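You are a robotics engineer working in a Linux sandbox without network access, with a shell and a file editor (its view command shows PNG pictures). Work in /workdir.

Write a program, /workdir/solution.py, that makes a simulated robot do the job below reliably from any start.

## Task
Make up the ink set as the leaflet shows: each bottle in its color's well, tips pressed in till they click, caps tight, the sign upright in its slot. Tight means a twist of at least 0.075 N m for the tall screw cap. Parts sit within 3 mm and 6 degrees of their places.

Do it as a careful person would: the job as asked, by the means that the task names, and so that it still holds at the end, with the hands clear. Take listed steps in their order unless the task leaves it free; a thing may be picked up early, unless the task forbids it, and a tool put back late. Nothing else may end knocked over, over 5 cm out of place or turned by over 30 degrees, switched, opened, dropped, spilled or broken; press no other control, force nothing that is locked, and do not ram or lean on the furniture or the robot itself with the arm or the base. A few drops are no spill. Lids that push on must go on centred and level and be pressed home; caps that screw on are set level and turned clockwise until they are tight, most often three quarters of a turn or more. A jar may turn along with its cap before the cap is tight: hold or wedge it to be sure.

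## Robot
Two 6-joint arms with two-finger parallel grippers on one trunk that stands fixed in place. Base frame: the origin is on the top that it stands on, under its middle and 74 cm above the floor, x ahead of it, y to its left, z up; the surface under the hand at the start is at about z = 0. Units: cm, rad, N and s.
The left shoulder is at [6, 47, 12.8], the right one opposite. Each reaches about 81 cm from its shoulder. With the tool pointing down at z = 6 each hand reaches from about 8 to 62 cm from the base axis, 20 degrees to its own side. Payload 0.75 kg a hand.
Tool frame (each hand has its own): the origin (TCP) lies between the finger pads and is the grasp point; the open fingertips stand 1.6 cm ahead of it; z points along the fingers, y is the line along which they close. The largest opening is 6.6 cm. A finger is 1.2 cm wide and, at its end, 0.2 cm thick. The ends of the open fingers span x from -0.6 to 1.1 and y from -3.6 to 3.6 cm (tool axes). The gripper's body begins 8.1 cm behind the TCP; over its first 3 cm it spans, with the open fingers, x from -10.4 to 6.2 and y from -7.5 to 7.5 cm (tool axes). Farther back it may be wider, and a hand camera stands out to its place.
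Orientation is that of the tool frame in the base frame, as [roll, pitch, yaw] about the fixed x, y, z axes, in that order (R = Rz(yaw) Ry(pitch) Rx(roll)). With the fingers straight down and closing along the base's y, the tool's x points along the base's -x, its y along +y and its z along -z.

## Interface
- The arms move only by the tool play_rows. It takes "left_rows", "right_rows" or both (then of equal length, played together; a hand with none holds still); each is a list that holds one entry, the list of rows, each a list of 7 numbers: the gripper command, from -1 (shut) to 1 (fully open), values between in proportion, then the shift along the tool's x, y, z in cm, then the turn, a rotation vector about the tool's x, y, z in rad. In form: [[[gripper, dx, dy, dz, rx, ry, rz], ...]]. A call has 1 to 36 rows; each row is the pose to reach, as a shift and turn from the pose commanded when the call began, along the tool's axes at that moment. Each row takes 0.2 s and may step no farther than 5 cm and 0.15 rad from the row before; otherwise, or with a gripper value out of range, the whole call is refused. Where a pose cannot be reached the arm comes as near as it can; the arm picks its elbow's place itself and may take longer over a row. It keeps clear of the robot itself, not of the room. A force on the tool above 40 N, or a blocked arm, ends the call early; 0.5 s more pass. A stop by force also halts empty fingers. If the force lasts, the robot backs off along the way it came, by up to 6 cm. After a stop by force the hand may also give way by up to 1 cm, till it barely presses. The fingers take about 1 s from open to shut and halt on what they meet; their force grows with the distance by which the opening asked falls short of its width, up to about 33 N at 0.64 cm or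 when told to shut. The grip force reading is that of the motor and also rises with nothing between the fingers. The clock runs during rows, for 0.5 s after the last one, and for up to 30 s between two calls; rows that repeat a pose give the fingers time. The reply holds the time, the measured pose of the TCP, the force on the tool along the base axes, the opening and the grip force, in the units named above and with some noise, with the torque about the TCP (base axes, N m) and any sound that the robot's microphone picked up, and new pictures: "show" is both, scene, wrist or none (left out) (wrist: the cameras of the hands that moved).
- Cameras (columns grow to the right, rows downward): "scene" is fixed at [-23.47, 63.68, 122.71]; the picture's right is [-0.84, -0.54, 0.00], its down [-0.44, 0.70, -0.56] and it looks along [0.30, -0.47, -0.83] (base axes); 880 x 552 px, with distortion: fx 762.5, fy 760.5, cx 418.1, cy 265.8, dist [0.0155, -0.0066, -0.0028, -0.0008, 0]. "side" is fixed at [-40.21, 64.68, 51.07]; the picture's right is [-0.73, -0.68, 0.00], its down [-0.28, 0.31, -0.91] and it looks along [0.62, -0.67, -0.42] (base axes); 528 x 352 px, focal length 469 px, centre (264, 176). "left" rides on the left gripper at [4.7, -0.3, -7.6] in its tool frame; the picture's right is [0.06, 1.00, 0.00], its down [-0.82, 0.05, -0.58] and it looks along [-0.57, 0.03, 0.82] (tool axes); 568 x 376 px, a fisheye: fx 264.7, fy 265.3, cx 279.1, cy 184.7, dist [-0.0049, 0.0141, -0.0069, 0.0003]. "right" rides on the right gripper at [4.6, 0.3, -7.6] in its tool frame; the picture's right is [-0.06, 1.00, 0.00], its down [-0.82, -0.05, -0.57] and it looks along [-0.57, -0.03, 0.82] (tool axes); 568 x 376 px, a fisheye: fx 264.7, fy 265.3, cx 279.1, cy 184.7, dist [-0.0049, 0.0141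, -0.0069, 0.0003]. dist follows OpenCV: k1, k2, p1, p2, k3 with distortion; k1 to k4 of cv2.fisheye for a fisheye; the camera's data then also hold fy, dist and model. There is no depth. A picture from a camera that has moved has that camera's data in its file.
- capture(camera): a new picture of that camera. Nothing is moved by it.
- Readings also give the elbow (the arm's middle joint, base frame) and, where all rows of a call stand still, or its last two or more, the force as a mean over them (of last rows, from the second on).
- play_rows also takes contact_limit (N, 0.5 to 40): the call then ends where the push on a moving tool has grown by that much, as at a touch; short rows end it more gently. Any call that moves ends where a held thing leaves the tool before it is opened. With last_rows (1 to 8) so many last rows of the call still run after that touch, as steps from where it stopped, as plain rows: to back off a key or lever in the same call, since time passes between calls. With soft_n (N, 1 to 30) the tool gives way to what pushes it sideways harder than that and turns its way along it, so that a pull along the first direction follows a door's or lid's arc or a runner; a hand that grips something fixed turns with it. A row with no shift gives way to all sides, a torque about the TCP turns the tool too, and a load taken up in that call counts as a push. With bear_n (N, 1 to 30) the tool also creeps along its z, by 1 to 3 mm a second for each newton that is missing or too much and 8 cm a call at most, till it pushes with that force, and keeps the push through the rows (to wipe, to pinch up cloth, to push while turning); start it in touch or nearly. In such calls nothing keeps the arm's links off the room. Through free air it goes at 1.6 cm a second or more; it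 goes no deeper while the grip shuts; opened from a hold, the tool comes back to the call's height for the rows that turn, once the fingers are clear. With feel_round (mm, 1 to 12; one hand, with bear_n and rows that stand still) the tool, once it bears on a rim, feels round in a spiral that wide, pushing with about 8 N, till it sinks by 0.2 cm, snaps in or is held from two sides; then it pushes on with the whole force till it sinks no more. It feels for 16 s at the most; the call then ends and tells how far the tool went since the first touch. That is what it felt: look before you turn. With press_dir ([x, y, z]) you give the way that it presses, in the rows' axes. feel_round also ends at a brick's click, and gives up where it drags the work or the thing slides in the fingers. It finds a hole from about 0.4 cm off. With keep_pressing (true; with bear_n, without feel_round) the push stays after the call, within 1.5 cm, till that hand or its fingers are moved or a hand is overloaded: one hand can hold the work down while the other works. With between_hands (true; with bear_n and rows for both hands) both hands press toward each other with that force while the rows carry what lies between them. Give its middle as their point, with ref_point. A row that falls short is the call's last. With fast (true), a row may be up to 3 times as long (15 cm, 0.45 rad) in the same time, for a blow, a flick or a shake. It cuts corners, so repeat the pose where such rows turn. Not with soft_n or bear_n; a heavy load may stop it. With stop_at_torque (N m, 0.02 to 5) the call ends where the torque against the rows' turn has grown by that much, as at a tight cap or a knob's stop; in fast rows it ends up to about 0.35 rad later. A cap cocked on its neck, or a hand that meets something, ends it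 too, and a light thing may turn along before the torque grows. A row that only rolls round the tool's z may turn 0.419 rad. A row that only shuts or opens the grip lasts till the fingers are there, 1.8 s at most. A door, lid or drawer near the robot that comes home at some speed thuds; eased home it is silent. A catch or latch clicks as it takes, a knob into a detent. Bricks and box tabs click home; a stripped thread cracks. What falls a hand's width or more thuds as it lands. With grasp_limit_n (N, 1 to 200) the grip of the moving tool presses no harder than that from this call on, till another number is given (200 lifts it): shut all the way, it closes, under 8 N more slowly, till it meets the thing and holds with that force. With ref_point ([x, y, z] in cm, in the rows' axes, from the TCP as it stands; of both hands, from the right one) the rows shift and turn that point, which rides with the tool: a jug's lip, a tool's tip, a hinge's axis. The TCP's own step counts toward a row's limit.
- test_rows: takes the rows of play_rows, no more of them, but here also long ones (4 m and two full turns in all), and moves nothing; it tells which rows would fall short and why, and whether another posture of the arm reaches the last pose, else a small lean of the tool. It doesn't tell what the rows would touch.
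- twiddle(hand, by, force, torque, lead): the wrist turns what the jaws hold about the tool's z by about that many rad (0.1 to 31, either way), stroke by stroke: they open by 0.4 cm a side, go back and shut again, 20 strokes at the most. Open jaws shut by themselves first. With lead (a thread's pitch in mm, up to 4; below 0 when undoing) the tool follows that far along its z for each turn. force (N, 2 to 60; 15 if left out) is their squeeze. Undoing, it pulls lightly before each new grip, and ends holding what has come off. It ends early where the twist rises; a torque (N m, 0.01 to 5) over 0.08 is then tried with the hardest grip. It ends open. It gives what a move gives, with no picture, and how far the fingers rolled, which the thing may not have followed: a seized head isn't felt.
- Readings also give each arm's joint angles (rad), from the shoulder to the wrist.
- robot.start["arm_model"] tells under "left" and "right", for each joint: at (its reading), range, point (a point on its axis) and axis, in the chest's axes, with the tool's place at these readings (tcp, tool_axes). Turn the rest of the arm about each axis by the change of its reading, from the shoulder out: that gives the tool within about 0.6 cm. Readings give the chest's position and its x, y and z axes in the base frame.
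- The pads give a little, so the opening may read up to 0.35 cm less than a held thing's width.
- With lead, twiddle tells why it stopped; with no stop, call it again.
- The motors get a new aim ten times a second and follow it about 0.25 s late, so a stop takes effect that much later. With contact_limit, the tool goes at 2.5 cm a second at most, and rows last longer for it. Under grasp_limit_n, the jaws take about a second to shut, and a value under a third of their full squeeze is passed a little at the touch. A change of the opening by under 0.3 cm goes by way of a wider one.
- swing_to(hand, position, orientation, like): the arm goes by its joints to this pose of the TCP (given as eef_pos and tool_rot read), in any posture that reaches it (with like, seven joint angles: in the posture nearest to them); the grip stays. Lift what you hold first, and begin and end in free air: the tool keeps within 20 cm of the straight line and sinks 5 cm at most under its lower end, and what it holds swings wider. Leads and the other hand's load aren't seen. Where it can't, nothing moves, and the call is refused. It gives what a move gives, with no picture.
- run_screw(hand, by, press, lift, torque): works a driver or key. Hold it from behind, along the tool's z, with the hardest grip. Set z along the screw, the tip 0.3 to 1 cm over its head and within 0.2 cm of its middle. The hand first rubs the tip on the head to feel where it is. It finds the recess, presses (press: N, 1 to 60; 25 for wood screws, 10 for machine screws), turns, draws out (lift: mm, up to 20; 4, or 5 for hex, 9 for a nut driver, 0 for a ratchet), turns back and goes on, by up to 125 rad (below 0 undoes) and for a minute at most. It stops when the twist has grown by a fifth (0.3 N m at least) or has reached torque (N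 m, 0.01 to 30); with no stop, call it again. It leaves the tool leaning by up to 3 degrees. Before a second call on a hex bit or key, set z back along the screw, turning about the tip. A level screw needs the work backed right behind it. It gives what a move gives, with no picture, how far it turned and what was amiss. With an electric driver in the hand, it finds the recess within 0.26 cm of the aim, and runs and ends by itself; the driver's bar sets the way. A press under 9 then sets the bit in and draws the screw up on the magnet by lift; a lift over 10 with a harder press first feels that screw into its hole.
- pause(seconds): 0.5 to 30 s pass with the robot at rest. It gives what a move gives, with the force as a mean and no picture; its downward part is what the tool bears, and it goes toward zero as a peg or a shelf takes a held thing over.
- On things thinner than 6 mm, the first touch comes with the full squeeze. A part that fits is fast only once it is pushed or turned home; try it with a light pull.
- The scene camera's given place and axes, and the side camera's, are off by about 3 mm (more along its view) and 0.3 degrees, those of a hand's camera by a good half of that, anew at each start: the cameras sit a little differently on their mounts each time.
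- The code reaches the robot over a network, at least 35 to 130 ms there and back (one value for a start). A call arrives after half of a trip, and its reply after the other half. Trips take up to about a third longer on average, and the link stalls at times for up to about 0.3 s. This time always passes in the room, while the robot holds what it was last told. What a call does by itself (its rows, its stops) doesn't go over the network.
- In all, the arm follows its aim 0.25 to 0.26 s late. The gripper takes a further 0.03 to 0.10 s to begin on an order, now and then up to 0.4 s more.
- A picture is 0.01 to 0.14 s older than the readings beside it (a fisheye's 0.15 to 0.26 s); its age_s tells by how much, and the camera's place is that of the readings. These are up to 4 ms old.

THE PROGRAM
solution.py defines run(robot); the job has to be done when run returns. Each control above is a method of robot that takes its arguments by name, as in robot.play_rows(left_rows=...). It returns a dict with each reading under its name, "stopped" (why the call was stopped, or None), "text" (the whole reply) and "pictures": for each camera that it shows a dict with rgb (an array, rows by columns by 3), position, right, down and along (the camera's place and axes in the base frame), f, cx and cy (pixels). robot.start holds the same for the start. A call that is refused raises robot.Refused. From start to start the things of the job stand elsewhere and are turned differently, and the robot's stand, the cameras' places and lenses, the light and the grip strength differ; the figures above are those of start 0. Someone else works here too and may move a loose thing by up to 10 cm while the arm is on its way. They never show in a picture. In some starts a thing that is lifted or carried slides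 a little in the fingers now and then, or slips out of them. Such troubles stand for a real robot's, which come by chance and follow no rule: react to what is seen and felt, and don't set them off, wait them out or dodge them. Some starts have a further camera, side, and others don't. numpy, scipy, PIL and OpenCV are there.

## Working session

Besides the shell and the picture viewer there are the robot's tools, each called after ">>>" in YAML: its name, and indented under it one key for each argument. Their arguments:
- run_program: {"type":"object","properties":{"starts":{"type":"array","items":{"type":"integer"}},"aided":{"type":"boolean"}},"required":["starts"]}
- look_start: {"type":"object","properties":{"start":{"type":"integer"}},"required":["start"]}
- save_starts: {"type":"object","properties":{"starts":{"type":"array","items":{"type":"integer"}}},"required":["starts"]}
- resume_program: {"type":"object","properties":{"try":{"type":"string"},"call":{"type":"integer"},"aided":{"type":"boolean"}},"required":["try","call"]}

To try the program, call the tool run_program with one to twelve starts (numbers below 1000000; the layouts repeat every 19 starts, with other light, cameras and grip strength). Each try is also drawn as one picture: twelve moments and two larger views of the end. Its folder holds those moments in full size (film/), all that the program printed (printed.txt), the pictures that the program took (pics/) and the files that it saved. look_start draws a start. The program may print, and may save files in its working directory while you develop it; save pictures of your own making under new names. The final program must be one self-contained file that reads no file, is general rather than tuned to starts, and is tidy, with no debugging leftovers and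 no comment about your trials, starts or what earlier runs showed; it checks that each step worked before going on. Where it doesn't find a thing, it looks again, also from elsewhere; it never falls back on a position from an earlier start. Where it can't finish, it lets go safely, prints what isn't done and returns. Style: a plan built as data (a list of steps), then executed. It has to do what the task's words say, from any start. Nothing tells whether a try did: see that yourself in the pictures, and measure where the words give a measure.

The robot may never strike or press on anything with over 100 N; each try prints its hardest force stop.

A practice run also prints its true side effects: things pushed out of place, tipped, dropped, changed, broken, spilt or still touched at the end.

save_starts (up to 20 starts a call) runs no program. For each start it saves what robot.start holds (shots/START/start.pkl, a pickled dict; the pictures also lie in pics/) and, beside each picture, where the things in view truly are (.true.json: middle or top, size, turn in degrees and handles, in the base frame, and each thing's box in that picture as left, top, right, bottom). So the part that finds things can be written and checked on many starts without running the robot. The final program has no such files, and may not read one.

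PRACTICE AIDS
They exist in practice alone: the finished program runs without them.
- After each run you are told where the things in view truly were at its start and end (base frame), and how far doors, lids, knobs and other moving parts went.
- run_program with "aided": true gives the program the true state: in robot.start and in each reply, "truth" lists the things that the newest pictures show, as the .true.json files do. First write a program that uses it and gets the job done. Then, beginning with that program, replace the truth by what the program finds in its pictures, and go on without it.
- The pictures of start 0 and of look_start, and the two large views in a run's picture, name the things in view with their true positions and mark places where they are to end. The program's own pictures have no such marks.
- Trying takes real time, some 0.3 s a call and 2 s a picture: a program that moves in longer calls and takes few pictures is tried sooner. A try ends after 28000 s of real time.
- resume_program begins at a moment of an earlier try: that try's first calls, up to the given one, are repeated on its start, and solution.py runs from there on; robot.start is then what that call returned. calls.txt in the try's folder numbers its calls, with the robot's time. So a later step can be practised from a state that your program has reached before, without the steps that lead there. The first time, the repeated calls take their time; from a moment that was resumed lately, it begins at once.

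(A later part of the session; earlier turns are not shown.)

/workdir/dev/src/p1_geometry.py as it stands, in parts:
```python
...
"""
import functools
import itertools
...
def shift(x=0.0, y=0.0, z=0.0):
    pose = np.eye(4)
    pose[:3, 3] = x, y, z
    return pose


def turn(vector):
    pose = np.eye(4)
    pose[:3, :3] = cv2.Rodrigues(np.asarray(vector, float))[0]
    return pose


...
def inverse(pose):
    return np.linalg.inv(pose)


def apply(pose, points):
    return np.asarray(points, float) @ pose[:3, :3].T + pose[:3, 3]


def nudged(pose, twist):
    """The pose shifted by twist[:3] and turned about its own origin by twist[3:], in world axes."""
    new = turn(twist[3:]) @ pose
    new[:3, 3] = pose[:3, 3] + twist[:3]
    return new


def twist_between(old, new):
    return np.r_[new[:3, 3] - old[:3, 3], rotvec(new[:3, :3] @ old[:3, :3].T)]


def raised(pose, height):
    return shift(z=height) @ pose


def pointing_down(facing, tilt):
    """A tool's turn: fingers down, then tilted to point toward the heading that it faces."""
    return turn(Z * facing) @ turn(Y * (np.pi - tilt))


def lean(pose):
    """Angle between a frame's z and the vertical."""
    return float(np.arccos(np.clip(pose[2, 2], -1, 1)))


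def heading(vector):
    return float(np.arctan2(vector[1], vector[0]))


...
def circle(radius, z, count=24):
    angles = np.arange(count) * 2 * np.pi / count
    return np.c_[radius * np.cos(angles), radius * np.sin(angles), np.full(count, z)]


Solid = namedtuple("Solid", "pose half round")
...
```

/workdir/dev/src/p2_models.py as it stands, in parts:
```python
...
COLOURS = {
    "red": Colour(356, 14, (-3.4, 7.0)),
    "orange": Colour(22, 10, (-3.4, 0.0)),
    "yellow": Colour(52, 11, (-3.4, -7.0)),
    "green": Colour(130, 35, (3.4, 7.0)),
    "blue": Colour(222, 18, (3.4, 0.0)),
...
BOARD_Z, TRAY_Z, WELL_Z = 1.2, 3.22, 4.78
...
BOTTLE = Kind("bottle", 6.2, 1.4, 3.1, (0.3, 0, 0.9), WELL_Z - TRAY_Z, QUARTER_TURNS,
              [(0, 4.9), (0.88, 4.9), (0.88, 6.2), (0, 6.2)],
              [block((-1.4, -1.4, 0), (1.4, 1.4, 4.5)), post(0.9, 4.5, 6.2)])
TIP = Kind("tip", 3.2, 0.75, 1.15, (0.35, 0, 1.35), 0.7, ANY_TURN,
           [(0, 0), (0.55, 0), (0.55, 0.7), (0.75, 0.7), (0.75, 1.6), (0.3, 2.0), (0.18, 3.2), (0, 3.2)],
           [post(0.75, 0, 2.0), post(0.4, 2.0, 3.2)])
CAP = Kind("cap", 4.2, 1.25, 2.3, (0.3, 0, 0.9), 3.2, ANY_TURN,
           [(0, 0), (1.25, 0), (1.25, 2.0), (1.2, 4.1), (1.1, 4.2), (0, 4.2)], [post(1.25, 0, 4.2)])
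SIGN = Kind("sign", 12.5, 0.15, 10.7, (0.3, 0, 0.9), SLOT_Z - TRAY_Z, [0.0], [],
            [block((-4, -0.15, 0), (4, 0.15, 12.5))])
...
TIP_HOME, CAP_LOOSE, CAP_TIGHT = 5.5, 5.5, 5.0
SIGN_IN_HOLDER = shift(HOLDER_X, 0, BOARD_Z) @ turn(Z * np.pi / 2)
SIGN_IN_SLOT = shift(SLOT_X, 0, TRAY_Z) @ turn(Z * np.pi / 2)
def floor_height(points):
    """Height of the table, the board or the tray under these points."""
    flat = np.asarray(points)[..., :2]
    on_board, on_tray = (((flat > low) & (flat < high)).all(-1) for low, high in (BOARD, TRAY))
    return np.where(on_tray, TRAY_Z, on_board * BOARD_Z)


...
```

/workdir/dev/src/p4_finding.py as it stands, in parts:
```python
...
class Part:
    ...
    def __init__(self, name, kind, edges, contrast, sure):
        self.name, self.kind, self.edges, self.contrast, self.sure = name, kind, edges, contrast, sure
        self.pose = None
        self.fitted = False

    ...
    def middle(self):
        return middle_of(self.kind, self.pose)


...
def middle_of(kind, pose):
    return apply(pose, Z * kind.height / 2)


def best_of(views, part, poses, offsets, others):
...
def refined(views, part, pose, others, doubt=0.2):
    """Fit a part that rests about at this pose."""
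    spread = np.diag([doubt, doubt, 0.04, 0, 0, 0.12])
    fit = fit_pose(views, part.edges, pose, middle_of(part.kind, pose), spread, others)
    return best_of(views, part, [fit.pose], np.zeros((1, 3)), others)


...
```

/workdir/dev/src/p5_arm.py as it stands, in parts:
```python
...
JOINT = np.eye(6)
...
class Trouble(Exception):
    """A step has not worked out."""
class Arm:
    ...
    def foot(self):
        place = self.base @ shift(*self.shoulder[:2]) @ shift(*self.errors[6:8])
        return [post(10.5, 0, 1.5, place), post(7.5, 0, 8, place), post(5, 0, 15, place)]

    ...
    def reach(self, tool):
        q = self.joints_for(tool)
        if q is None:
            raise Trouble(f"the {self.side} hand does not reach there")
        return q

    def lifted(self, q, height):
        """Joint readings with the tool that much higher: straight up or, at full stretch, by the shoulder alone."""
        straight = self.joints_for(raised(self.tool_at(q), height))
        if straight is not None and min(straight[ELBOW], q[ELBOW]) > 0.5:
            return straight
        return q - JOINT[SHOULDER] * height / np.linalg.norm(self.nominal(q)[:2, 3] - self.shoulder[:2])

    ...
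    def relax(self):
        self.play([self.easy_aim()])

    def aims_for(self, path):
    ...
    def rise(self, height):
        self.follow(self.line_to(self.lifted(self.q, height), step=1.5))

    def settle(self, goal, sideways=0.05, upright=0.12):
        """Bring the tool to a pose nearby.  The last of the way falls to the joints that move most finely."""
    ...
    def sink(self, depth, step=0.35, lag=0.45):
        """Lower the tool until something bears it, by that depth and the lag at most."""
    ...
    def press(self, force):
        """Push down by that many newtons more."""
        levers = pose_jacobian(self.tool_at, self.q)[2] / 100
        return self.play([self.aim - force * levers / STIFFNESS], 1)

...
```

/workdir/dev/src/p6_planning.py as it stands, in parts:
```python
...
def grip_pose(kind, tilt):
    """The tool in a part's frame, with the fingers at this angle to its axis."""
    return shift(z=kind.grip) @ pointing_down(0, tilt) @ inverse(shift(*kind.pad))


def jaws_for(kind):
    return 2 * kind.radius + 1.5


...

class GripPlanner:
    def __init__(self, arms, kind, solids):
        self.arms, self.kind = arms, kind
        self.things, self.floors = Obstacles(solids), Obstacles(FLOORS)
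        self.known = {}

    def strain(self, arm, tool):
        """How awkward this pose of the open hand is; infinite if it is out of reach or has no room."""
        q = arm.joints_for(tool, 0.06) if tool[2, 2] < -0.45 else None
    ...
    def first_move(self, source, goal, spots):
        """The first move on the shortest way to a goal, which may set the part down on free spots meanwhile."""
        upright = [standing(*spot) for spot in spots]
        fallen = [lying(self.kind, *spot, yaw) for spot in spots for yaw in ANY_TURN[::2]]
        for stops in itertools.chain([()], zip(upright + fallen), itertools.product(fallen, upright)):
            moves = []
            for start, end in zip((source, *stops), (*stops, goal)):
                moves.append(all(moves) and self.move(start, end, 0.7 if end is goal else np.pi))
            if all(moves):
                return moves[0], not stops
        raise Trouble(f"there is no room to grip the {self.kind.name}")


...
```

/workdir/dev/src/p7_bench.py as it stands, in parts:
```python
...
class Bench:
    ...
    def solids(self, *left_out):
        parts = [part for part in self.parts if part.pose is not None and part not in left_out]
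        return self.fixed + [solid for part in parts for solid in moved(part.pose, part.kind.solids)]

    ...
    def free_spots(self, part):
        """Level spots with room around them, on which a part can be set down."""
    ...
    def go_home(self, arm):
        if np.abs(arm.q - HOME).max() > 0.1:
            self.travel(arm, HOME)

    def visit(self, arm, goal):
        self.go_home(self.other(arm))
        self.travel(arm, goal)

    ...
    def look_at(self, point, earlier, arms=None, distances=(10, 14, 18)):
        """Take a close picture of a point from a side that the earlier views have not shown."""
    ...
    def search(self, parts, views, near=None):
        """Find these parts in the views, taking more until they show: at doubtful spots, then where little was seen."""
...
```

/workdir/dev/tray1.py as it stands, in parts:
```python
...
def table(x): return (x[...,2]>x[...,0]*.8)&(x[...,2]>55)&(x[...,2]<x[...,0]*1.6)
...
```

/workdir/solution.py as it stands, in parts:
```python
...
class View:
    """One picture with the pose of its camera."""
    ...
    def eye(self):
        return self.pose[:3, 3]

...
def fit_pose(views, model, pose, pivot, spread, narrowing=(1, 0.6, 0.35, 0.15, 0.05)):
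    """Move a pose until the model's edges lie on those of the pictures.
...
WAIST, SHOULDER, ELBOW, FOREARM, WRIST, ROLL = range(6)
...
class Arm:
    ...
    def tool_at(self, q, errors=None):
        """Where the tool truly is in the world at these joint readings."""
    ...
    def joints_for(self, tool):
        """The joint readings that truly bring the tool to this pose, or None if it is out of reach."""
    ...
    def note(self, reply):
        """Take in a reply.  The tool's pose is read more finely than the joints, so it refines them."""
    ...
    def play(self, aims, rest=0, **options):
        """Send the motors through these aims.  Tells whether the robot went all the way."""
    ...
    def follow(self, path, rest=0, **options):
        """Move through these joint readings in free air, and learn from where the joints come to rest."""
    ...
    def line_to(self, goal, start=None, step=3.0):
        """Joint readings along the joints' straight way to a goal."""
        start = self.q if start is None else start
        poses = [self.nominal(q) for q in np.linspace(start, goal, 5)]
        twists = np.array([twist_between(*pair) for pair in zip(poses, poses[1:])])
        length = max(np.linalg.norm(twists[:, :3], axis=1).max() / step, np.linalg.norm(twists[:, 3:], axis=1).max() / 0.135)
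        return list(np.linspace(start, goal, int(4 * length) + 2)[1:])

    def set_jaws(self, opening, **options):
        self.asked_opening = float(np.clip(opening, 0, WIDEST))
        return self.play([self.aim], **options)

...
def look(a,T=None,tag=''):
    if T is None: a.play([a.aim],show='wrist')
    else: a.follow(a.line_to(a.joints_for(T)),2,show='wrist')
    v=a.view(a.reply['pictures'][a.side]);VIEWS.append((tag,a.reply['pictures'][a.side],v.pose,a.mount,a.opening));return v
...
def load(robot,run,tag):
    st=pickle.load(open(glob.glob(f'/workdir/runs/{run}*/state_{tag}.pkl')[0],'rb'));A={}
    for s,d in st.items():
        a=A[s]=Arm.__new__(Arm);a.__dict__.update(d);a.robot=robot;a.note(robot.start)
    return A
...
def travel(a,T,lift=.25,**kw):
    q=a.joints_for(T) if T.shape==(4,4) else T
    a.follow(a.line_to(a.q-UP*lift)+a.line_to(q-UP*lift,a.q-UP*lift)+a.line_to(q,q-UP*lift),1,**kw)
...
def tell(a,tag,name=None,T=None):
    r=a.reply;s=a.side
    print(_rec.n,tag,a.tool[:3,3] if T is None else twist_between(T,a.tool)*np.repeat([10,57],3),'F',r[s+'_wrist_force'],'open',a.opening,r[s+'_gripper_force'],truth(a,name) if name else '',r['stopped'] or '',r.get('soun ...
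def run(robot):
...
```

```bash
cd /workdir/dev; sed -i 's/CAP = Kind("cap", 4.2, 1.25, 2.3, (0.3, 0, 0.9), 3.2,/CAP = Kind("cap", 4.2, 1.25, 2.3, (0.3, 0, 0.9), 1.9,/' src/p2_models.py
python - <<'E'
def sub(f,a,b):
    s=open(f).read();assert a in s,(f,a);open(f,'w').write(s.replace(a,b))
sub('src/p4_finding.py','''        self.pose = None
''','''        self.pose = self.lost_at = None
''')
sub('src/p4_finding.py','''    spread = np.diag([doubt, doubt, 0.04, 0, 0, 0.12])
    fit = fit_pose(views, part.edges, pose, middle_of(part.kind, pose), spread, others)
''','''    if part.kind is SIGN:
        pivot, spread = pose[:3, 3], [0.08, 0.15, 0.03, 0.003, 0.05, 0.012]
    else:
        pivot, spread = middle_of(part.kind, pose), [doubt, doubt, 0.04, 0, 0, 0.6 * doubt]
    fit = fit_pose(views, part.edges, pose, pivot, np.diag(spread), others)
''')
E
cat > src/p8_job.py <<'E'
# ---------------------------------------------------------------------------------------------
# Handling parts
# ---------------------------------------------------------------------------------------------

class Job(Bench):
    def __init__(self, robot):
        super().__init__(robot)
        self.taken_from = None
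        self.on_bottle = {}  # the tip and the cap that have been put on each bottle

    def lose(self, part, why):
        part.lost_at, part.pose, part.fitted = part.middle, None, False
        self.on_bottle = {key: other for key, other in self.on_bottle.items() if other is not part}
        raise Trouble(f"the {part.name} {why}")

    def confirm(self, part, views, doubt=0.25):
        """Check in fresh views that a part rests where it is thought to, and refine its pose."""
        sighting = refined(views, part, part.pose, self.solids(part), doubt)
        newest = best_of(views[-1:], part, [sighting.pose], np.zeros((1, 3)), self.solids(part))
        TRACE("confirm", part.name, round(sighting.score, 2), round(newest.score, 2), round(newest.weight), twist_between(part.pose, sighting.pose) * np.repeat([10, 57], 3), ERROR(part, sighting.pose), KEEP("confirm", part, views, part.pose, sighting.pose, self.solids(part)))
        if newest.score < 0.4 * part.sure and newest.weight > 4:
            self.lose(part, "is not where it was")
        part.pose = sighting.pose

    def locate(self, parts):
        """Look again for those of these parts whose place is not known."""
        for part in parts:
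            if part.pose is None:
                views = self.views if part.lost_at is None else self.look_at(part.lost_at, [])
                self.search([part], views, part.lost_at)

    def close_on(self, arm, part):
        arm.set_jaws(0)
        TRACE("closed", part.name, arm.opening)
        if not self.is_holding(arm, part):
            arm.set_jaws(jaws_for(part.kind))
            self.lose(part, "was not between the fingers")

    @staticmethod
    def is_holding(arm, part):
        return max(2 * part.kind.radius - 0.5, 0.03) < arm.opening < 2 * part.kind.radius + 0.2

    def reach_round(self, arm, part, grip):
        """Bring the open fingers round a part, looking at it twice on the way."""
        arm.asked_opening, views = jaws_for(part.kind), []
        self.visit(arm, arm.lifted(arm.reach(part.pose @ grip), part.kind.height - part.kind.grip + 3))
        views.append(self.look(arm))
        self.confirm(part, views)
        arm.follow(arm.line_to(arm.lifted(arm.reach(part.pose @ grip), 0.6), step=1.2))
        views.append(self.look(arm))
        self.confirm(part, views, 0.12)
        arm.follow([arm.reach(part.pose @ grip)])
        arm.settle(part.pose @ grip, 0.08)

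    def pick(self, part, move):
        arm, part.pose = move.arm, move.source
        TRACE("PICK", part.name, arm.side, "tilt", round(np.degrees(np.arctan2(move.grip[0, 2], -move.grip[2, 2]))), "cost", round(move.cost, 2), part.middle, "UL"[lean(part.pose) > 1], "->", move.target[:3, 3], "UL"[lean(move.target) > 1])
        self.reach_round(arm, part, move.grip)
        self.close_on(arm, part)
        pad = shift(*part.kind.pad)
        slip = twist_between(pad, inverse(arm.tool) @ part.pose @ move.grip @ pad)
        TRACE("slip", slip * np.repeat([10, 57], 3))
        arm.held = nudged(pad, slip * (1, 0, 1, 0, 1, 0)) @ inverse(move.grip @ pad)  # the fingers centre and align it
        arm.part, self.taken_from = part, part.pose
        arm.rise(5)

    def check_hold(self, arm):
        """See whether the held part is still there, and how it has slid in the fingers."""
        view, part = self.look(arm), arm.part
        if not self.is_holding(arm, part):
            raise Trouble(f"the {part.name} has slipped")
        tool = view.pose @ inverse(arm.mount)
        spread = np.zeros((6, 3))
        spread[:3, 0], spread[:3, 1], spread[3:, 2] = 0.1 * tool[:3, 0], 0.1 * tool[:3, 2], 0.03 * tool[:3, 1]
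        fit = fit_pose([view], part.edges, tool @ arm.held, apply(tool, part.kind.pad), spread)
        TRACE("inhand", part.name, fit.found, round(fit.share, 2), twist_between(arm.held, inverse(tool) @ fit.pose) * np.repeat([10, 57], 3), ERROR(part, tool @ arm.held), ERROR(part, fit.pose), KEEP("inhand", part, [view], tool @ arm.held, fit.pose, tool))
        arm.held = inverse(tool) @ fit.pose
        return arm.tool @ inverse(tool)

    def lower(self, arm, target, depth, close_enough):
        """Lower the held part to a pose that lies that deep within an opening, feeling round if it catches."""
        def above(height, offset=np.eye(4)):
            return arm.lifted(arm.reach(offset @ target @ inverse(arm.held)), depth + height)

        self.travel(arm, above(3.2))
        self.check_hold(arm)
        for offset in np.vstack([np.zeros((2, 3)), circle(0.17, 0, 4), circle(0.3, 0, 6)]):
            arm.follow(arm.line_to(above(1.0), step=1.0))
            correction = shift(*offset) @ self.check_hold(arm)
            arm.follow([above(0.4, correction)])
            arm.settle(arm.tool_at(above(0.4, correction)), upright=0.25)
            arm.sink(depth + 0.4)
            short = (arm.tool @ arm.held)[2, 3] - target[2, 3]
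            TRACE("LOWERED", arm.part.name, round(short, 2), offset, twist_between(target, arm.tool @ arm.held) * np.repeat([10, 57], 3))
            if not self.is_holding(arm, arm.part):
                raise Trouble(f"the {arm.part.name} has slipped")
            if short < close_enough:
                return
            arm.relax()
        raise Trouble(f"the {arm.part.name} does not go in")

    def let_go(self, arm, pose):
        part = arm.part
        arm.relax()
        arm.set_jaws(jaws_for(part.kind))
        arm.part, part.pose = None, pose
        arm.rise(part.kind.height - part.kind.grip + 3)

    def fetch(self, part, goal):
        """Take up a part in a grip that fits its goal, if need be by way of free spots on the table."""
        for _ in range(4):
            planner = GripPlanner(self.arms, part.kind, self.solids(part))
            move, direct = planner.first_move(part.pose, goal, [] if part.kind is SIGN else self.free_spots(part))
            self.pick(part, move)
            if direct:
                return move.arm, move.target
            self.lower(move.arm, move.target, 0, 0.6)
            self.let_go(move.arm, move.target)
        raise Trouble(f"the {part.name} cannot be brought to its place")

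    def recover(self):
        """After trouble: put back what is still held, note what is gone, and lift the hands clear."""
        for arm in self.arms:
            arm.relax()
            if arm.part:
                with contextlib.suppress(Trouble):
                    if self.is_holding(arm, arm.part):
                        arm.rise(3)
                        self.lower(arm, self.taken_from, arm.part.kind.depth * (arm.part is self.sign), 0.8)
                        self.let_go(arm, self.taken_from)
            if arm.part:
                part, arm.part = arm.part, None
                part.lost_at, part.pose = np.r_[arm.tool[:2, 3], floor_height(arm.tool[:2, 3]) + 1], None
                arm.set_jaws(jaws_for(part.kind))
            if arm.asked_opening == 0:
                arm.set_jaws(arm.opening + 1.5)
            if arm.tool[2, 3] < 16:
                arm.rise(5)

    # The steps of the job

    def seat_bottle(self, colour):
        bottle = self.bottles[colour]
        self.locate([bottle])
        if bottle.pose is None:
            raise Trouble(f"the {bottle.name} is not to be found")
        arm, target = self.fetch(bottle, shift(*COLOURS[colour].well, TRAY_Z))
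        self.lower(arm, target, BOTTLE.depth, 0.6)
        self.let_go(arm, target)
        self.confirm(bottle, [self.look(arm)], 0.05)
        bottle.fitted = True

    def fetch_any(self, parts, goal):
        """Take up the leftmost spare one of these parts that can be brought to the goal."""
        spare = [part for part in parts if not part.fitted]
        self.locate(spare)
        for part in sorted((part for part in spare if part.pose is not None), key=lambda part: -part.middle[1]):
            with contextlib.suppress(NoGrip):
                return self.fetch(part, goal)
        raise Trouble(f"there is no {parts[0].name} within reach")

    def press_tip_in(self, colour):
        goal = raised(self.bottles[colour].pose, TIP_HOME)
        tip = self.on_bottle.get((colour, "tip"))
        if tip:
            arm, tip.pose, grip = self.grip_from_above(tip, grip_pose(TIP, 0))
            clicks = arm.clicks
            self.reach_round(arm, tip, raised(grip, 0.15))
            self.close_on(arm, tip)
            arm.part = tip
        else:
            arm, target = self.fetch_any(self.tips, goal)
            tip, clicks = arm.part, arm.clicks
            self.lower(arm, target, TIP.depth, 0.55)
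            self.on_bottle[colour, "tip"], tip.fitted = tip, True
        for _ in range(7):
            if arm.clicks > clicks or not arm.press(3):
                break
            TRACE("  press", twist_between(goal, arm.tool @ arm.held)[:3] * 10, arm.reply[arm.side + "_wrist_force"], arm.opening)
        self.let_go(arm, goal if arm.clicks > clicks else raised(goal, 0.3))
        if arm.clicks == clicks:
            raise Trouble("the tip has not clicked")

    def put_cap_on(self, colour):
        arm, target = self.fetch_any(self.caps, raised(self.bottles[colour].pose, CAP_LOOSE))
        cap = arm.part
        self.lower(arm, target, CAP.depth, 0.4)
        self.on_bottle[colour, "cap"], cap.fitted = cap, True
        self.let_go(arm, target)

    def grip_from_above(self, part, grip):
        """The nearer arm, a spin of the part's pose, and a grip that is as upright as that arm's reach allows."""
        arm = min(self.arms, key=lambda arm: np.linalg.norm(arm.foot()[0].pose[:3, 3] - part.middle))
        pose = shift(*part.pose[:3, 3]) @ turn(Z * heading(part.middle - arm.foot()[0].pose[:3, 3]))
        for tilt in np.arange(0, 0.15, 0.01):
            leaning = grip @ shift(z=1) @ turn(Y * -tilt) @ shift(z=-1)
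            if arm.joints_for(pose @ leaning, 0.13) is not None:
                TRACE("above", arm.side, tilt, arm.joints_for(pose @ leaning))
                return arm, pose, leaning
        raise Trouble(f"no hand reaches the {part.name} from above")

    def screw_cap_on(self, colour):
        if (colour, "cap") not in self.on_bottle:
            self.put_cap_on(colour)
        cap = self.on_bottle[colour, "cap"]
        arm, cap.pose, grip = self.grip_from_above(cap, shift(z=3.1) @ pointing_down(0, 0))
        grip = grip @ turn(Z * -STROKE / 2)
        self.reach_round(arm, cap, grip)
        wound_back, turned = arm.q, 0.0
        for _ in range(6):
            self.close_on(arm, cap)
            tight, angle = self.twist(arm)
            turned += angle
            TRACE("TWISTED", tight, round(turned, 2), arm.tool[:3, 3])
            arm.relax()
            arm.set_jaws(jaws_for(CAP))
            if tight:
                break
            arm.follow([arm.q + JOINT[ROLL] * (wound_back - arm.q)])
            arm.settle(raised(cap.pose @ grip, -min(turned * PITCH, 0.5)), 0.08, 0.25)
        arm.rise(5)
        if not tight or turned < 4:
            raise Trouble("the cap does not screw down")
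        cap.pose = raised(self.bottles[colour].pose, CAP_TIGHT)
        self.confirm(cap, [self.look(arm)], 0.1)

    def twist(self, arm):
        """Turn the gripped cap clockwise by one stroke.  Tells whether it came tight, and how far it went."""
        start, clockwise = arm.q, JOINT[ROLL] * arm.sign
        arm.play([arm.aims_for([arm.q + JOINT[SHOULDER] * 0.006])[0]])
        for _ in range(8):
            left = STROKE - (arm.q - start) @ clockwise
            if left < 0.25:
                break
            aims = [arm.aim + clockwise * angle for angle in np.arange(0.12, min(left, 3), 0.12)]
            free = arm.play(aims, stop_at_torque=0.12)
            TRACE("  twist", free, round((arm.q - start) @ clockwise, 3), round((arm.aim - arm.q) @ clockwise, 3), arm.reply[arm.side + "_wrist_torque"], arm.reply[arm.side + "_wrist_force"], arm.tool[:3, 3], arm.opening)
            if not free or (arm.aim - arm.q) @ clockwise > 0.018:
                before = arm.q
                arm.play([arm.aim + clockwise * (0.04 - (arm.aim - arm.q) @ clockwise)], 2)
                TRACE("  proof", round((arm.q - before) @ clockwise, 3), arm.reply[arm.side + "_wrist_torque"], arm.opening)
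                if (arm.q - before) @ clockwise < 0.019:
                    return True, (arm.q - start) @ clockwise
        return False, (arm.q - start) @ clockwise

    def stand_sign(self):
        sign, views = self.sign, []
        sign.pose = SIGN_IN_HOLDER if sign.pose is None else sign.pose
        for _ in range(2):
            views += self.look_at(sign.middle, views)
        self.confirm(sign, views)
        arm, target = self.fetch(sign, SIGN_IN_SLOT)
        self.lower(arm, target, SIGN.depth, 0.45)
        self.let_go(arm, target)
        self.confirm(sign, [self.look(arm)])
        sign.fitted = True

    def clear_hands(self):
        for arm in self.arms:
            self.go_home(arm)


STROKE, PITCH = 5.2, 0.045
E
cat > src/p9_plan.py <<'E'


# ---------------------------------------------------------------------------------------------
# The plan
# ---------------------------------------------------------------------------------------------

Step = namedtuple("Step", "goal action arguments needs")
ATTEMPTS = 5


def make_plan():
    """The leaflet's steps in its order, each taken through the wells from left to right."""
    colours = sorted(COLOURS, key=lambda name: (-COLOURS[name].well[1], -COLOURS[name].well[0]))
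    return [Step("tray found", Job.find_station, (), None),
            Step("table surveyed", Job.survey, (), "tray found"),
            *(Step(f"{name} bottle in its well", Job.seat_bottle, (name,), "table surveyed") for name in colours),
            *(Step(f"{name} tip clicked in", Job.press_tip_in, (name,), f"{name} bottle in its well") for name in colours),
            *(Step(f"{name} cap tight", Job.screw_cap_on, (name,), f"{name} tip clicked in") for name in colours),
            Step("sign in its slot", Job.stand_sign, (), "table surveyed"),
            Step("hands clear", Job.clear_hands, (), "tray found")]


def carry_out(job, step):
    for _ in range(ATTEMPTS):
        try:
            TRACE("STEP", step.goal, CHECKPOINT(job, step))
            step.action(job, *step.arguments)
            return True
        except (Trouble, job.robot.Refused) as trouble:
            print(f"{step.goal}: {trouble}")
            TRACE("TROUBLE", trouble)
            with contextlib.suppress(Trouble, job.robot.Refused):
                job.recover()
    return False


def run(robot):
    job, done = Job(robot), {None}
    for step in make_plan():
        if step.needs in done and carry_out(job, step):
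            done.add(step.goal)
        else:
            print(f"Not done: {step.goal}")
E
python - <<'E'
def sub(f,a,b):
    s=open(f).read();assert a in s,(f,a);open(f,'w').write(s.replace(a,b))
sub('src/p1_geometry.py','import functools','import contextlib\nimport functools')
sub('src/p6_planning.py','raise Trouble(f"there','raise NoGrip(f"there')
sub('src/p6_planning.py','class GripPlanner:','''class NoGrip(Trouble):
    """A part cannot be gripped where it is."""


class GripPlanner:''')
E
cat > harness.py <<'E'


# ---- development harness ----
import pickle as _pk, time as _time, os as _os, re as _re, json as _json, glob as _glob, copy as _copy, traceback as _tb
np.set_printoptions(precision=2,suppress=True,linewidth=200)
cv2.setNumThreads(1)
class _Rec:
    def __init__(s,r):
        s._r=r;s.start=r.start;s.n=0;s.t=0;s.truth=[];s.f=open('log.pkl','wb');_pk.dump(('start',{},r.start),s.f)
    def __getattr__(s,name):
        a=getattr(s._r,name)
        if name=='Refused': return a
        def call(**kw):
            try: o=a(**kw)
            except Exception as e:
                s.n+=1;_pk.dump((name,kw,{'refused':str(e)}),s.f);s.f.flush();TRACE('REFUSED',name,e);raise
            s.n+=1;s.t=o.get('t',s.t);_pk.dump((name,kw,o),s.f);s.f.flush()
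            for p in (o.get('pictures') or {}).values(): p['call']=s.n
            if o.get('pictures'): s.truth=o.get('truth') or []
            odd={k:v for k,v in o.items() if v and k not in('text','t','pictures','truth','taken','stops so far') and not k.startswith('stopped in') and not k.startswith(('left_','right_','chest')) and 'joints allow' not in k}
            if odd: TRACE('  !',name,odd)
            return o
        return call
_rec=None;_tf=None;_OFF=None
def TRACE(*a):
    print(f'[{_rec.n} {_rec.t:.0f}s]' if _rec else '',*a,file=_tf,flush=True)
def ERROR(part,pose):
    m=middle_of(part.kind,pose);c=[t for t in _rec.truth if part.name in t['name']]
    if not c: return ''
    t=min(c,key=lambda t:np.linalg.norm(t['centre']-_OFF-m));e=m-(t['centre']-_OFF)
    return f"err{np.round(e*10,1)} tilt {np.degrees(lean(pose)):.0f}/{t['tilt']}" if np.linalg.norm(e)<3 else 'err?'
_vi=View.__init__
def _init(s,picture,pose,balance,solids=()): _vi(s,picture,pose,balance,solids);s.call=picture.get('call');s.balance=balance
View.__init__=_init
def KEEP(tag,part,views,before,after,extra):
    plain=lambda S:[tuple(x) for x in S]
    with open('keep.pkl','ab') as f:
        _pk.dump((tag,_rec.n,part.name,[(v.call,v.pose,v.balance,np.packbits(v.free>0),plain(v.solids)) for v in views],before,after,plain(extra) if isinstance(extra,list) else extra,
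                  [(t['centre']-_OFF,t['yaw'],t['tilt']) for t in _rec.truth if part.name in t['name']]),f)
    return ''
def CHECKPOINT(job,step):
    st=dict(n=_rec.n,goal=step.goal,base=job.base,fixed=[tuple(x) for x in job.fixed],
        arms=[{k:v for k,v in a.__dict__.items() if k not in('robot','reply','part')} for a in job.arms],
        parts=[{k:v for k,v in p.__dict__.items() if k not in('kind','edges','contrast','sure')} for p in job.parts],on={k:job.parts.index(p) for k,p in job.on_bottle.items()})
    with open('states.pkl','ab') as f: _pk.dump(st,f)
    return f'cpu {_time.process_time():.0f}'
def _all(f):
    f=open(f,'rb')
    while True:
        try: yield _pk.load(f)
        except Exception: return
_run=run
def run(robot):
    global _rec,_tf,_OFF
    _tf=open('trace.txt','w');_rec=_Rec(robot);t=_time.time()
    s=int(_re.search(r'start(\d+)',_os.getcwd()).group(1))%19
    _OFF=np.array([29.4+[0,5,-5,5,5,5,5,-5,5,0,0,-5,5,-5,-5,5,0,-5,0][s],[0,-5,5,5,-5,5,5,0,0,0,5,5,5,5,5,0,5,5,0][s],0])
    try:
        if not(_RESUME or _ONLY): return _run(_rec)
        plan=make_plan()
        if _RESUME:
            d=_glob.glob(f'/workdir/runs/{_RESUME[0]}')[0];now=_rec.start;_rec.start=next(_all(d+'/log.pkl'))[2]
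            if 'arm_model' not in _rec.start: _rec.start=_pk.load(open(d+'/first.pkl','rb'))
            _pk.dump(_rec.start,open('first.pkl','wb'))
        job=Job(_rec)
        if _RESUME:
            st=[x for x in _all(d+'/states.pkl') if x['n']==_RESUME[1]][0];_rec.n=st['n']
            job.base=st['base'];job.fixed=[Solid(*x) for x in st['fixed']];job.on_bottle={k:job.parts[i] for k,i in st['on'].items()}
            for a,x in zip(job.arms,st['arms']): a.__dict__.update(x);'left_opening' in now and a.note(now)
            for p,x in zip(job.parts,st['parts']): p.__dict__.update(x)
            plan=plan[[x.goal for x in plan].index(st['goal']):]
        for step in plan:
            if not _ONLY or _re.search(_ONLY+'|tray found|surveyed|hands',step.goal):
                carry_out(job,step) or print('Not done:',step.goal)
    except Exception: TRACE(_tb.format_exc());print(_tb.format_exc()[-900:])
    finally: print('real',round(_time.time()-t),'cpu',round(_time.process_time()),'calls',_rec.n)
E
cat > build.py <<'E'
"""build.py final | build.py [only=regex] [resume=try:call] [extra files]"""
import glob,sys,re
src=''.join(open(f).read() for f in sorted(glob.glob('/workdir/dev/src/p*.py')))
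if sys.argv[1:]==['final']:
    src=''.join(l for l in src.splitlines(True) if 'TRACE(' not in l).rstrip()+'\n'
else:
    o=dict(a.split('=',1) for a in sys.argv[1:] if '=' in a);r=o.get('resume','').split(':')
    src+=''.join(open(f).read() for f in sys.argv[1:] if '=' not in f)+open('/workdir/dev/harness.py').read()
    src+=f"_ONLY={o.get('only')!r};_RESUME={(r[0],int(r[1])) if r[0] else None}\n"
compile(src,'s','exec');open('/workdir/solution.py','w').write(src);print(len(src.splitlines()),'lines')
E
python build.py; python -m pyflakes ../solution.py 2>&1 | head
```

```text
1681 lines
python3.13: No module named pyflakes
```

>>> run_program:
  starts: [8,0,3]
  aided: true

```text
start 8: the program ran to its end; ended at 2896 s after 2212 calls; force stops 0; side effects: none; picture: runs/021_start8/film.png
truly, at the start (base frame, cm): square red bottle middle [36.4, 14.7, 4.3], turned 8.0 degrees; square orange bottle middle [31.3, 34.6, 3.1], turned 18.0 degrees; square yellow bottle middle [35.7, 27.1, 4.3], turned 73.0 degrees; square green bottle middle [43.4, 27.6, 4.3], turned -150.0 degrees; square blue bottle middle [23.7, 10.7, 4.3], turned -5.0 degrees; square purple bottle middle [47.6, 36.1, 3.1], turned 37.0 degrees; rainbow sign middle [48.7, 0.0, 7.5], turned -90.0 degrees; dropper tip middle [50.5, -6.9, 2.8], turned -164.0 degrees; tall screw cap middle [27.7, -29.3, 3.3], turned 54.0 degrees; dropper tip middle [15.6, -28.5, 1.6], turned -177.0 degrees; tall screw cap middle [39.0, -35.0, 2.1], turned -179.0 degrees; dropper tip middle [34.1, -28.0, 2.8], turned -109.0 degrees; tall screw cap middle [23.3, -25.7, 3.3], turned 6.0 degrees; dropper tip middle [24.3, -35.0, 1.6], turned 149.0 degrees; tall screw cap middle [18.9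, -33.0, 2.1], turned -71.0 degrees; dropper tip middle [35.4, -23.8, 2.8], turned 131.0 degrees
truly, at the end (base frame, cm): square red bottle middle [31.2, 5.9, 6.4], turned -1.0 degrees; square orange bottle middle [31.1, 0.0, 6.3], turned -91.0 degrees; square yellow bottle middle [31.0, -6.9, 6.3], turned 89.0 degrees; square green bottle middle [38.0, 7.0, 6.3], turned 180.0 degrees; square blue bottle middle [37.7, -3.5, 5.2], turned -91.0 degrees; square purple bottle middle [37.8, -7.0, 6.3], turned -89.0 degrees; rainbow sign middle [41.9, -0.1, 9.5], turned -91.0 degrees; tall screw cap middle [27.7, -29.3, 3.3], turned 54.0 degrees; dropper tip middle [31.1, 0.0, 10.3], turned 91.0 degrees; tall screw cap middle [39.0, -35.0, 2.1], turned -179.0 degrees; dropper tip middle [33.6, -2.6, 4.0], turned -34.0 degrees; tall screw cap middle [37.8, -7.0, 10.3], turned -27.0 degrees; tall screw cap middle [18.9, -33.0, 2.1], turned -71.0 degrees; dropper tip middle [38.4, 0.1, 4.2], turned 2.0 degrees; tall screw cap middle [31.2, 3.0, 9.1], turned -165.0 degrees; dropper tip middle [31.2, 2.9, 9.2], turned 1.0 degrees
red tip clicked in: the tip does not go in
red tip clicked in: the tip has not clicked
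blue tip clicked in: the tip does not go in
blue tip clicked in: the tip has not clicked
blue tip clicked in: the tip is not where it was
blue tip clicked in: the right arm was stopped on its way
blue tip clicked in: the tip has not clicked
Not done: blue tip clicked in
yellow tip clicked in: there is no tip within reach
yellow tip clicked in: there is no tip within reach
yellow tip clicked in: there is no tip within reach
yellow tip clicked in: there is no tip within reach
yellow tip clicked in: there is no tip within reach
Not done: yellow tip clicked in
green cap tight: the cap does not go in
green cap tight: row 1 steps farther than a row can; nothing moved
green cap tight: row 1 steps farther than a row can; nothing moved
green cap tight: the cap does not screw down
green cap tight: the cap does not screw down
Not done: green cap tight
red cap tight: row 1 steps farther than a row can; nothing moved
red cap tight: row 1 steps farther than a row can; nothing moved
red cap tight: the cap does not screw down
red cap tight: the cap does not screw down
red cap tight: row 1 steps farther than a row can; nothing moved
Not done: red cap tight
Not done: blue cap tight
orange cap tight: the cap is not where it was
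orange cap tight: the cap does not go in
orange cap tight: the cap does not go in
orange cap tight: the cap does not go in
orange cap tight: the cap does not go in
Not done: orange cap tight
purple cap tight: row 1 steps farther than a row can; nothing moved
purple cap tight: row 1 steps farther than a row can; nothing moved
purple cap tight: the cap does not screw down
purple cap tight: the cap does not screw down
purple cap tight: the cap does not screw down
Not done: purple cap tight
Not done: yellow cap tight
real 2979 cpu 226 calls 2212

start 0: the program ran to its end; ended at 4673 s after 2897 calls; force stops 8, the hardest at 46 N; side effects: none; picture: runs/021_start0/film.png
truly, at the start (base frame, cm): square red bottle middle [6.7, 27.1, 1.4], turned -142.0 degrees; square orange bottle middle [32.2, 17.0, 4.3], turned 25.0 degrees; square yellow bottle middle [14.8, 12.3, 4.3], turned 62.0 degrees; square green bottle middle [41.6, 13.0, 4.3], turned -118.0 degrees; square blue bottle middle [32.1, 34.8, 3.1], turned 109.0 degrees; square purple bottle middle [18.7, 5.6, 4.3], turned -162.0 degrees; rainbow sign middle [43.7, 0.0, 7.5], turned -90.0 degrees; dropper tip middle [52.4, -30.7, 0.7], turned -84.0 degrees; tall screw cap middle [27.8, -35.3, 1.2], turned 179.0 degrees; dropper tip middle [38.4, -26.9, 2.8], turned 88.0 degrees; tall screw cap middle [15.2, 0.4, 3.3], turned 111.0 degrees; dropper tip middle [16.3, -13.9, 2.8], turned -81.0 degrees; tall screw cap middle [17.8, -35.1, 1.2], turned 11.0 degrees; dropper tip middle [13.7, 7.8, 2.8], turned 30.0 degrees; tall screw cap middle [43.8, -14.2, 3.3], turned -12.0 degrees; dropper tip middle [41.9, -34.3, 1.6], turned -55.0 degrees
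truly, at the end (base frame, cm): square red bottle middle [26.5, 7.2, 6.3], turned 180.0 degrees; square orange bottle middle [26.2, 0.2, 6.3], turned -2.0 degrees; square yellow bottle middle [26.0, -6.8, 6.3], turned 89.0 degrees; square green bottle middle [33.2, 5.8, 6.3], turned 88.0 degrees; square blue bottle middle [33.2, -0.2, 6.4], turned 88.0 degrees; square purple bottle middle [32.8, -7.0, 6.3], turned -92.0 degrees; rainbow sign middle [36.8, -0.2, 9.4], turned -92.0 degrees; dropper tip middle [32.8, -7.0, 10.3], turned 20.0 degrees; tall screw cap middle [27.8, -35.3, 1.2], turned 179.0 degrees; tall screw cap middle [33.1, 2.7, 8.9], turned 145.0 degrees; dropper tip middle [33.4, -0.6, 10.5], turned -153.0 degrees; tall screw cap middle [27.6, -21.5, 2.4], turned -141.0 degrees; dropper tip middle [33.1, 2.7, 8.9], turned 39.0 degrees; tall screw cap middle [26.5, 7.2, 10.3], turned 11.0 degrees; dropper tip middle [26.0, -6.8, 10.3], turned -11.0 degrees; tall screw cap middle [26.2, 0.2, 10.3], turned 0.0 degrees
table surveyed: the right arm was stopped on its way
table surveyed: the left hand has no clear way
purple tip clicked in: the tip has not clicked
purple tip clicked in: the tip has not clicked
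green cap tight: row 1 steps farther than a row can; nothing moved
green cap tight: row 1 steps farther than a row can; nothing moved
green cap tight: the cap does not screw down
green cap tight: the cap does not screw down
green cap tight: row 1 steps farther than a row can; nothing moved
Not done: green cap tight
red cap tight: row 1 steps farther than a row can; nothing moved
red cap tight: row 1 steps farther than a row can; nothing moved
red cap tight: the cap does not screw down
red cap tight: the cap does not screw down
red cap tight: the cap does not screw down
Not done: red cap tight
blue cap tight: the cap does not go in
blue cap tight: the cap does not go in
blue cap tight: the cap does not go in
blue cap tight: the cap does not go in
blue cap tight: the cap does not go in
Not done: blue cap tight
orange cap tight: row 1 steps farther than a row can; nothing moved
orange cap tight: row 1 steps farther than a row can; nothing moved
orange cap tight: the cap does not screw down
orange cap tight: the cap does not screw down
orange cap tight: the cap does not screw down
Not done: orange cap tight
purple cap tight: row 1 steps farther than a row can; nothing moved
purple cap tight: the cap is not where it was
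purple cap tight: the right arm was stopped on its way
purple cap tight: the right arm was stopped on its way
purple cap tight: the right arm was stopped on its way
Not done: purple cap tight
yellow cap tight: the cap does not go in
yellow cap tight: the cap does not go in
yellow cap tight: the cap does not go in
yellow cap tight: the cap does not go in
yellow cap tight: the cap is not where it was
Not done: yellow cap tight
sign in its slot: the sign is not where it was
sign in its slot: the sign is not where it was
sign in its slot: the sign is not where it was
sign in its slot: the sign is not where it was
sign in its slot: the sign is not where it was
Not done: sign in its slot
real 4885 cpu 565 calls 2897

start 3: the program ran to its end; ended at 1229 s after 312 calls; force stops 0; side effects: none; picture: runs/021_start3/film.png
truly, at the start (base frame, cm): square red bottle middle [47.5, 13.9, 4.3], turned 2.0 degrees; square orange bottle middle [25.9, 40.1, 3.1], turned 180.0 degrees; square yellow bottle middle [43.4, 35.9, 4.3], turned 9.0 degrees; square green bottle middle [57.3, 38.1, 1.4], turned 3.0 degrees; square blue bottle middle [41.7, 26.5, 4.3], turned 71.0 degrees; square purple bottle middle [36.7, 41.2, 1.4], turned -177.0 degrees; rainbow sign middle [48.7, 5.0, 7.5], turned -90.0 degrees; dropper tip middle [18.4, -12.3, 2.8], turned -174.0 degrees; tall screw cap middle [32.3, -15.5, 3.3], turned 120.0 degrees; dropper tip middle [53.0, -22.2, 1.6], turned 127.0 degrees; tall screw cap middle [49.2, -2.5, 3.3], turned -25.0 degrees; dropper tip middle [16.7, -28.7, 1.6], turned -148.0 degrees; tall screw cap middle [32.9, -31.6, 2.1], turned 39.0 degrees; dropper tip middle [20.3, 8.5, 2.8], turned -169.0 degrees; tall screw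 cap middle [40.2, -9.0, 3.3], turned 103.0 degrees; dropper tip middle [20.7, -28.1, 1.6], turned 58.0 degrees
truly, at the end (base frame, cm): square red bottle middle [47.5, 13.9, 4.3], turned 2.0 degrees; square orange bottle middle [25.9, 40.1, 3.1], turned 180.0 degrees; square yellow bottle middle [43.4, 35.9, 4.3], turned 9.0 degrees; square green bottle middle [57.3, 38.1, 1.4], turned 3.0 degrees; square blue bottle middle [41.7, 26.5, 4.3], turned 71.0 degrees; square purple bottle middle [36.7, 41.2, 1.4], turned -177.0 degrees; rainbow sign middle [48.7, 5.0, 7.5], turned -90.0 degrees; dropper tip middle [18.4, -12.3, 2.8], turned -174.0 degrees; tall screw cap middle [32.3, -15.5, 3.3], turned 120.0 degrees; dropper tip middle [53.0, -22.2, 1.6], turned 127.0 degrees; tall screw cap middle [49.2, -2.5, 3.3], turned -25.0 degrees; dropper tip middle [16.7, -28.7, 1.6], turned -148.0 degrees; tall screw cap middle [41.0, -34.4, 2.1], turned 32.0 degrees; dropper tip middle [20.3, 8.5, 2.8], turned -169.0 degrees; tall screw cap middle [40.2, -9.0, 3.3], turned 103.0 degrees; dropper tip middle [20.7, -28.1, 1.6], turned 58.0 degrees
table surveyed: the right hand has no clear way
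table surveyed: the right arm was stopped on its way
table surveyed: the right arm was stopped on its way
table surveyed: the right arm was stopped on its way
table surveyed: the right arm was stopped on its way
Not done: table surveyed
Not done: green bottle in its well
Not done: red bottle in its well
Not done: blue bottle in its well
Not done: orange bottle in its well
Not done: purple bottle in its well
Not done: yellow bottle in its well
Not done: green tip clicked in
Not done: red tip clicked in
Not done: blue tip clicked in
Not done: orange tip clicked in
Not done: purple tip clicked in
Not done: yellow tip clicked in
Not done: green cap tight
Not done: red cap tight
Not done: blue cap tight
Not done: orange cap tight
Not done: purple cap tight
Not done: yellow cap tight
Not done: sign in its slot
real 1217 cpu 549 calls 312
```

```bash
cd /workdir/runs; grep -v "follow\|settle\|sighting" 021_start3/trace.txt | cut -c1-250 | head -60
```

```text
[0 0s] STEP tray found cpu 1
[3 6s] station [33.84  5.24  0.05] -0.0007075254116226353 0.550321199143469
[3 6s] STEP table surveyed cpu 1
[3 6s] travel left 0 0 1.9 [ 0.98  0.17  1.48  0.    1.49 -0.03]
[5 12s]   view left 291 0.74 [-0.    0.   -0.01  0.    0.01 -0.01] [-0.19  0.47  0.14  2.16  0.21  0.36]
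[5 12s] travel left 0 0 1.9 [ 1.08  0.3   1.36 -0.08  1.42  1.28]
[7 16s]   view left 267 0.76 [ 0.   -0.    0.01 -0.01 -0.   -0.03] [-0.03  0.02  0.05 -0.11 -0.02 -0.09]
[7 16s] travel left 0 0 1.9 [ 0.72  0.15  1.59  0.37  1.36 -1.55]
[9 22s]   view left 296 0.74 [-0.   -0.01 -0.02  0.01  0.03 -0.01] [ 0.05 -0.08 -0.06  0.1   0.33 -0.16]
[9 22s] travel left 0 0 1.9 [ 0.87 -0.36  2.06  0.02  1.4  -2.03]
[11 25s]   view left 169 0.68 [ 0.   -0.02  0.   -0.06 -0.02 -0.01] [-0.1  -0.05  0.13 -0.2  -0.2  -0.01]
[11 25s] travel left 0 0 1.9 [ 1.23 -0.48  2.15  0.02  1.43  1.43]
[13 31s]   view left 55 0.68 [-0.01  0.01 -0.    0.04  0.02 -0.04] [-0.02 -0.04  0.01  0.19  0.08 -0.06]
[13 31s] travel left 0 0 1.9 [ 0.56 -0.12  1.84  0.02  1.39  0.65]
[15 35s]   view left 203 0.74 [ 0.02  0.    0.01  0.04 -0.06  0.  ] [ 0.05 -0.01 -0.    0.06 -0.07  0.  ]
[15 35s] travel left 0 0 1.9 [ 0.23  0.11  1.56  0.02  1.44 -1.18]
[17 39s]   view left 157 0.48 [-0.    0.03 -0.04  0.14  0.01 -0.  ] [-0.02  0.06 -0.03  0.21 -0.    0.  ]
[17 39s] travel left 0 0 1.9 [ 0.1  -0.45  1.9   0.    1.6   0.  ]
[18 42s] travel right 0 0 1.9 [ 1.09  0.51  0.96 -0.    1.67  0.09]
[20 47s]   view right 281 0.78 [-0.   -0.   -0.01 -0.02  0.02  0.  ] [-0.32 -0.12  0.26  1.36  1.81  1.82]
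[20 47s] travel right 0 0 1.9 [ 1.17  0.75  0.63 -0.14  1.75  1.38]
[22 52s]   view right 251 0.7 [ 0.01 -0.01  0.01 -0.03 -0.03 -0.02] [ 0.08  0.02  0.05 -0.19 -0.14 -0.08]
[22 52s] travel right 0 0 1.9 [ 0.89  0.42  1.19  0.3   1.45 -1.31]
[24 58s]   view right 282 0.7 [-0.01 -0.02 -0.01 -0.04  0.    0.05] [ 0.03 -0.05 -0.02 -0.23  0.1   0.22]
[24 58s] travel right 0 0 1.9 [ 0.88 -0.35  2.06 -0.04  1.43 -1.99]
[26 62s]   view right 104 0.59 [-0.01  0.01  0.01  0.04  0.02  0.03] [-0.25  0.12  0.07  0.02  0.01  0.04]
[26 62s] travel right 0 0 1.9 [ 1.23 -0.48  2.16 -0.03  1.46  1.46]
[28 68s]   view right 62 0.63 [ 0.    0.02  0.    0.02 -0.04  0.07] [-0.09  0.14  0.07 -0.01 -0.1   0.07]
[28 68s] travel right 0 0 1.9 [ 0.56 -0.11  1.83 -0.04  1.43  0.69]
[30 71s]   view right 53 0.47 [-0.01 -0.04 -0.02 -0.14  0.04 -0.  ] [-0.04 -0.03 -0.05 -0.21  0.03 -0.  ]
[30 71s] travel right 0 0 1.9 [ 0.24  0.13  1.54 -0.04  1.47 -1.13]
[32 75s]   view right 156 0.38 [-0.03 -0.03 -0.04 -0.14  0.07  0.09] [-0.1  -0.08 -0.02 -0.26  0.09  0.1 ]
[32 75s] travel right 0 0 1.9 [ 0.1  -0.45  1.9   0.    1.6   0.  ]
[35 78s] search ['green bottle', 'purple bottle', 'tip', 'tip', 'tip'] [22.78 33.15  1.42] 7
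[35 78s] travel left 0 0 1.9 [ 0.24  0.13  1.89 -0.17  0.61  0.36]
[37 112s]   view left 18 1.0 [ 0.   -0.    0.    0.01 -0.   -0.02] [-0.    0.    0.    0.02 -0.   -0.04]
[37 112s] search ['green bottle', 'purple bottle', 'tip', 'tip', 'tip'] [-15.99 -17.3    2.81] 6
[37 112s] travel left 0 0 1.9 [ 1.31  0.39  1.46  0.19  0.78 -0.36]
[39 133s]   view left 59 0.79 [-0.01 -0.01  0.   -0.    0.05 -0.03] [-0.   -0.03  0.    0.01  0.07 -0.04]
[39 133s] search ['green bottle', 'purple bottle', 'tip', 'tip', 'tip'] [-15.94 -17.23   2.78] 6
[39 133s] travel left 0 0 1.9 [ 0.1  -0.45  1.9   0.    1.6   0.  ]
[40 153s] travel right 0 0 1.9 [ 1.03 -0.31  2.34  0.36  0.71 -0.76]
[42 158s]   view right 85 0.42 [-0.    0.01  0.02  0.11 -0.    0.07] [ 0.03  0.05 -0.01  0.28 -0.04  0.16]
[42 158s] search ['green bottle', 'purple bottle', 'tip', 'tip', 'tip'] [22.79 33.12  1.4 ] 5
[42 158s] travel right 0 0 1.9 [ 0.1  -0.45  1.9   0.    1.6   0.  ]
[43 176s] travel left 0 0 1.9 [-0.13  0.58  1.19  0.52  1.42 -1.78]
[45 181s]   view left 48 0.35 [ 0.04  0.02 -0.05  0.18 -0.08  0.11] [-0.    0.03 -0.03  0.27 -0.1   0.23]
[45 181s] search ['green bottle', 'purple bottle', 'tip', 'tip', 'tip'] [ 2.26 36.23  1.39] 4
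[45 181s] travel left 0 0 1.9 [-0.12  0.25  1.72  0.32  1.54 -2.55]
[47 198s]   view left 91 0.51 [-0.02  0.02 -0.02  0.1   0.01 -0.06] [-0.03  0.   -0.01  0.17  0.02 -0.07]
[47 198s] search ['green bottle', 'tip', 'tip', 'tip'] [ 18.61 -27.19   1.6 ] 1
[47 198s] travel left 0 0 1.9 [ 0.1  -0.45  1.9   0.    1.6   0.  ]
[48 216s] travel right 0 0 1.9 [ 0.39  0.2   1.79  0.26  0.71 -0.54]
[50 220s]   view right 31 0.32 [-0.03 -0.01 -0.05 -0.11  0.06  0.03] [-0.12 -0.05 -0.08 -0.17  0.05  0.02]
[50 220s] search ['green bottle', 'tip', 'tip'] [ 18.62 -27.22   1.58] 1
[50 220s] travel right 0 0 1.9 [ 0.22  0.48  1.36  0.48  1.23 -1.47]
[52 232s]   view right 56 0.32 [-0.02 -0.   -0.01 -0.08  0.03  0.04] [-0.02  0.02  0.   -0.13  0.05  0.06]
[52 232s] search ['green bottle', 'tip', 'tip'] [ 14. -56.   1.] 0
[52 232s] travel right 0 0 1.9 [-0.4   0.43  1.46  0.42  1.47 -2.04]
[54 245s]   view right 116 0.26 [-0.02 -0.01 -0.03 -0.11 -0.01  0.09] [-0.04  0.   -0.01 -0.17 -0.03  0.11]
```

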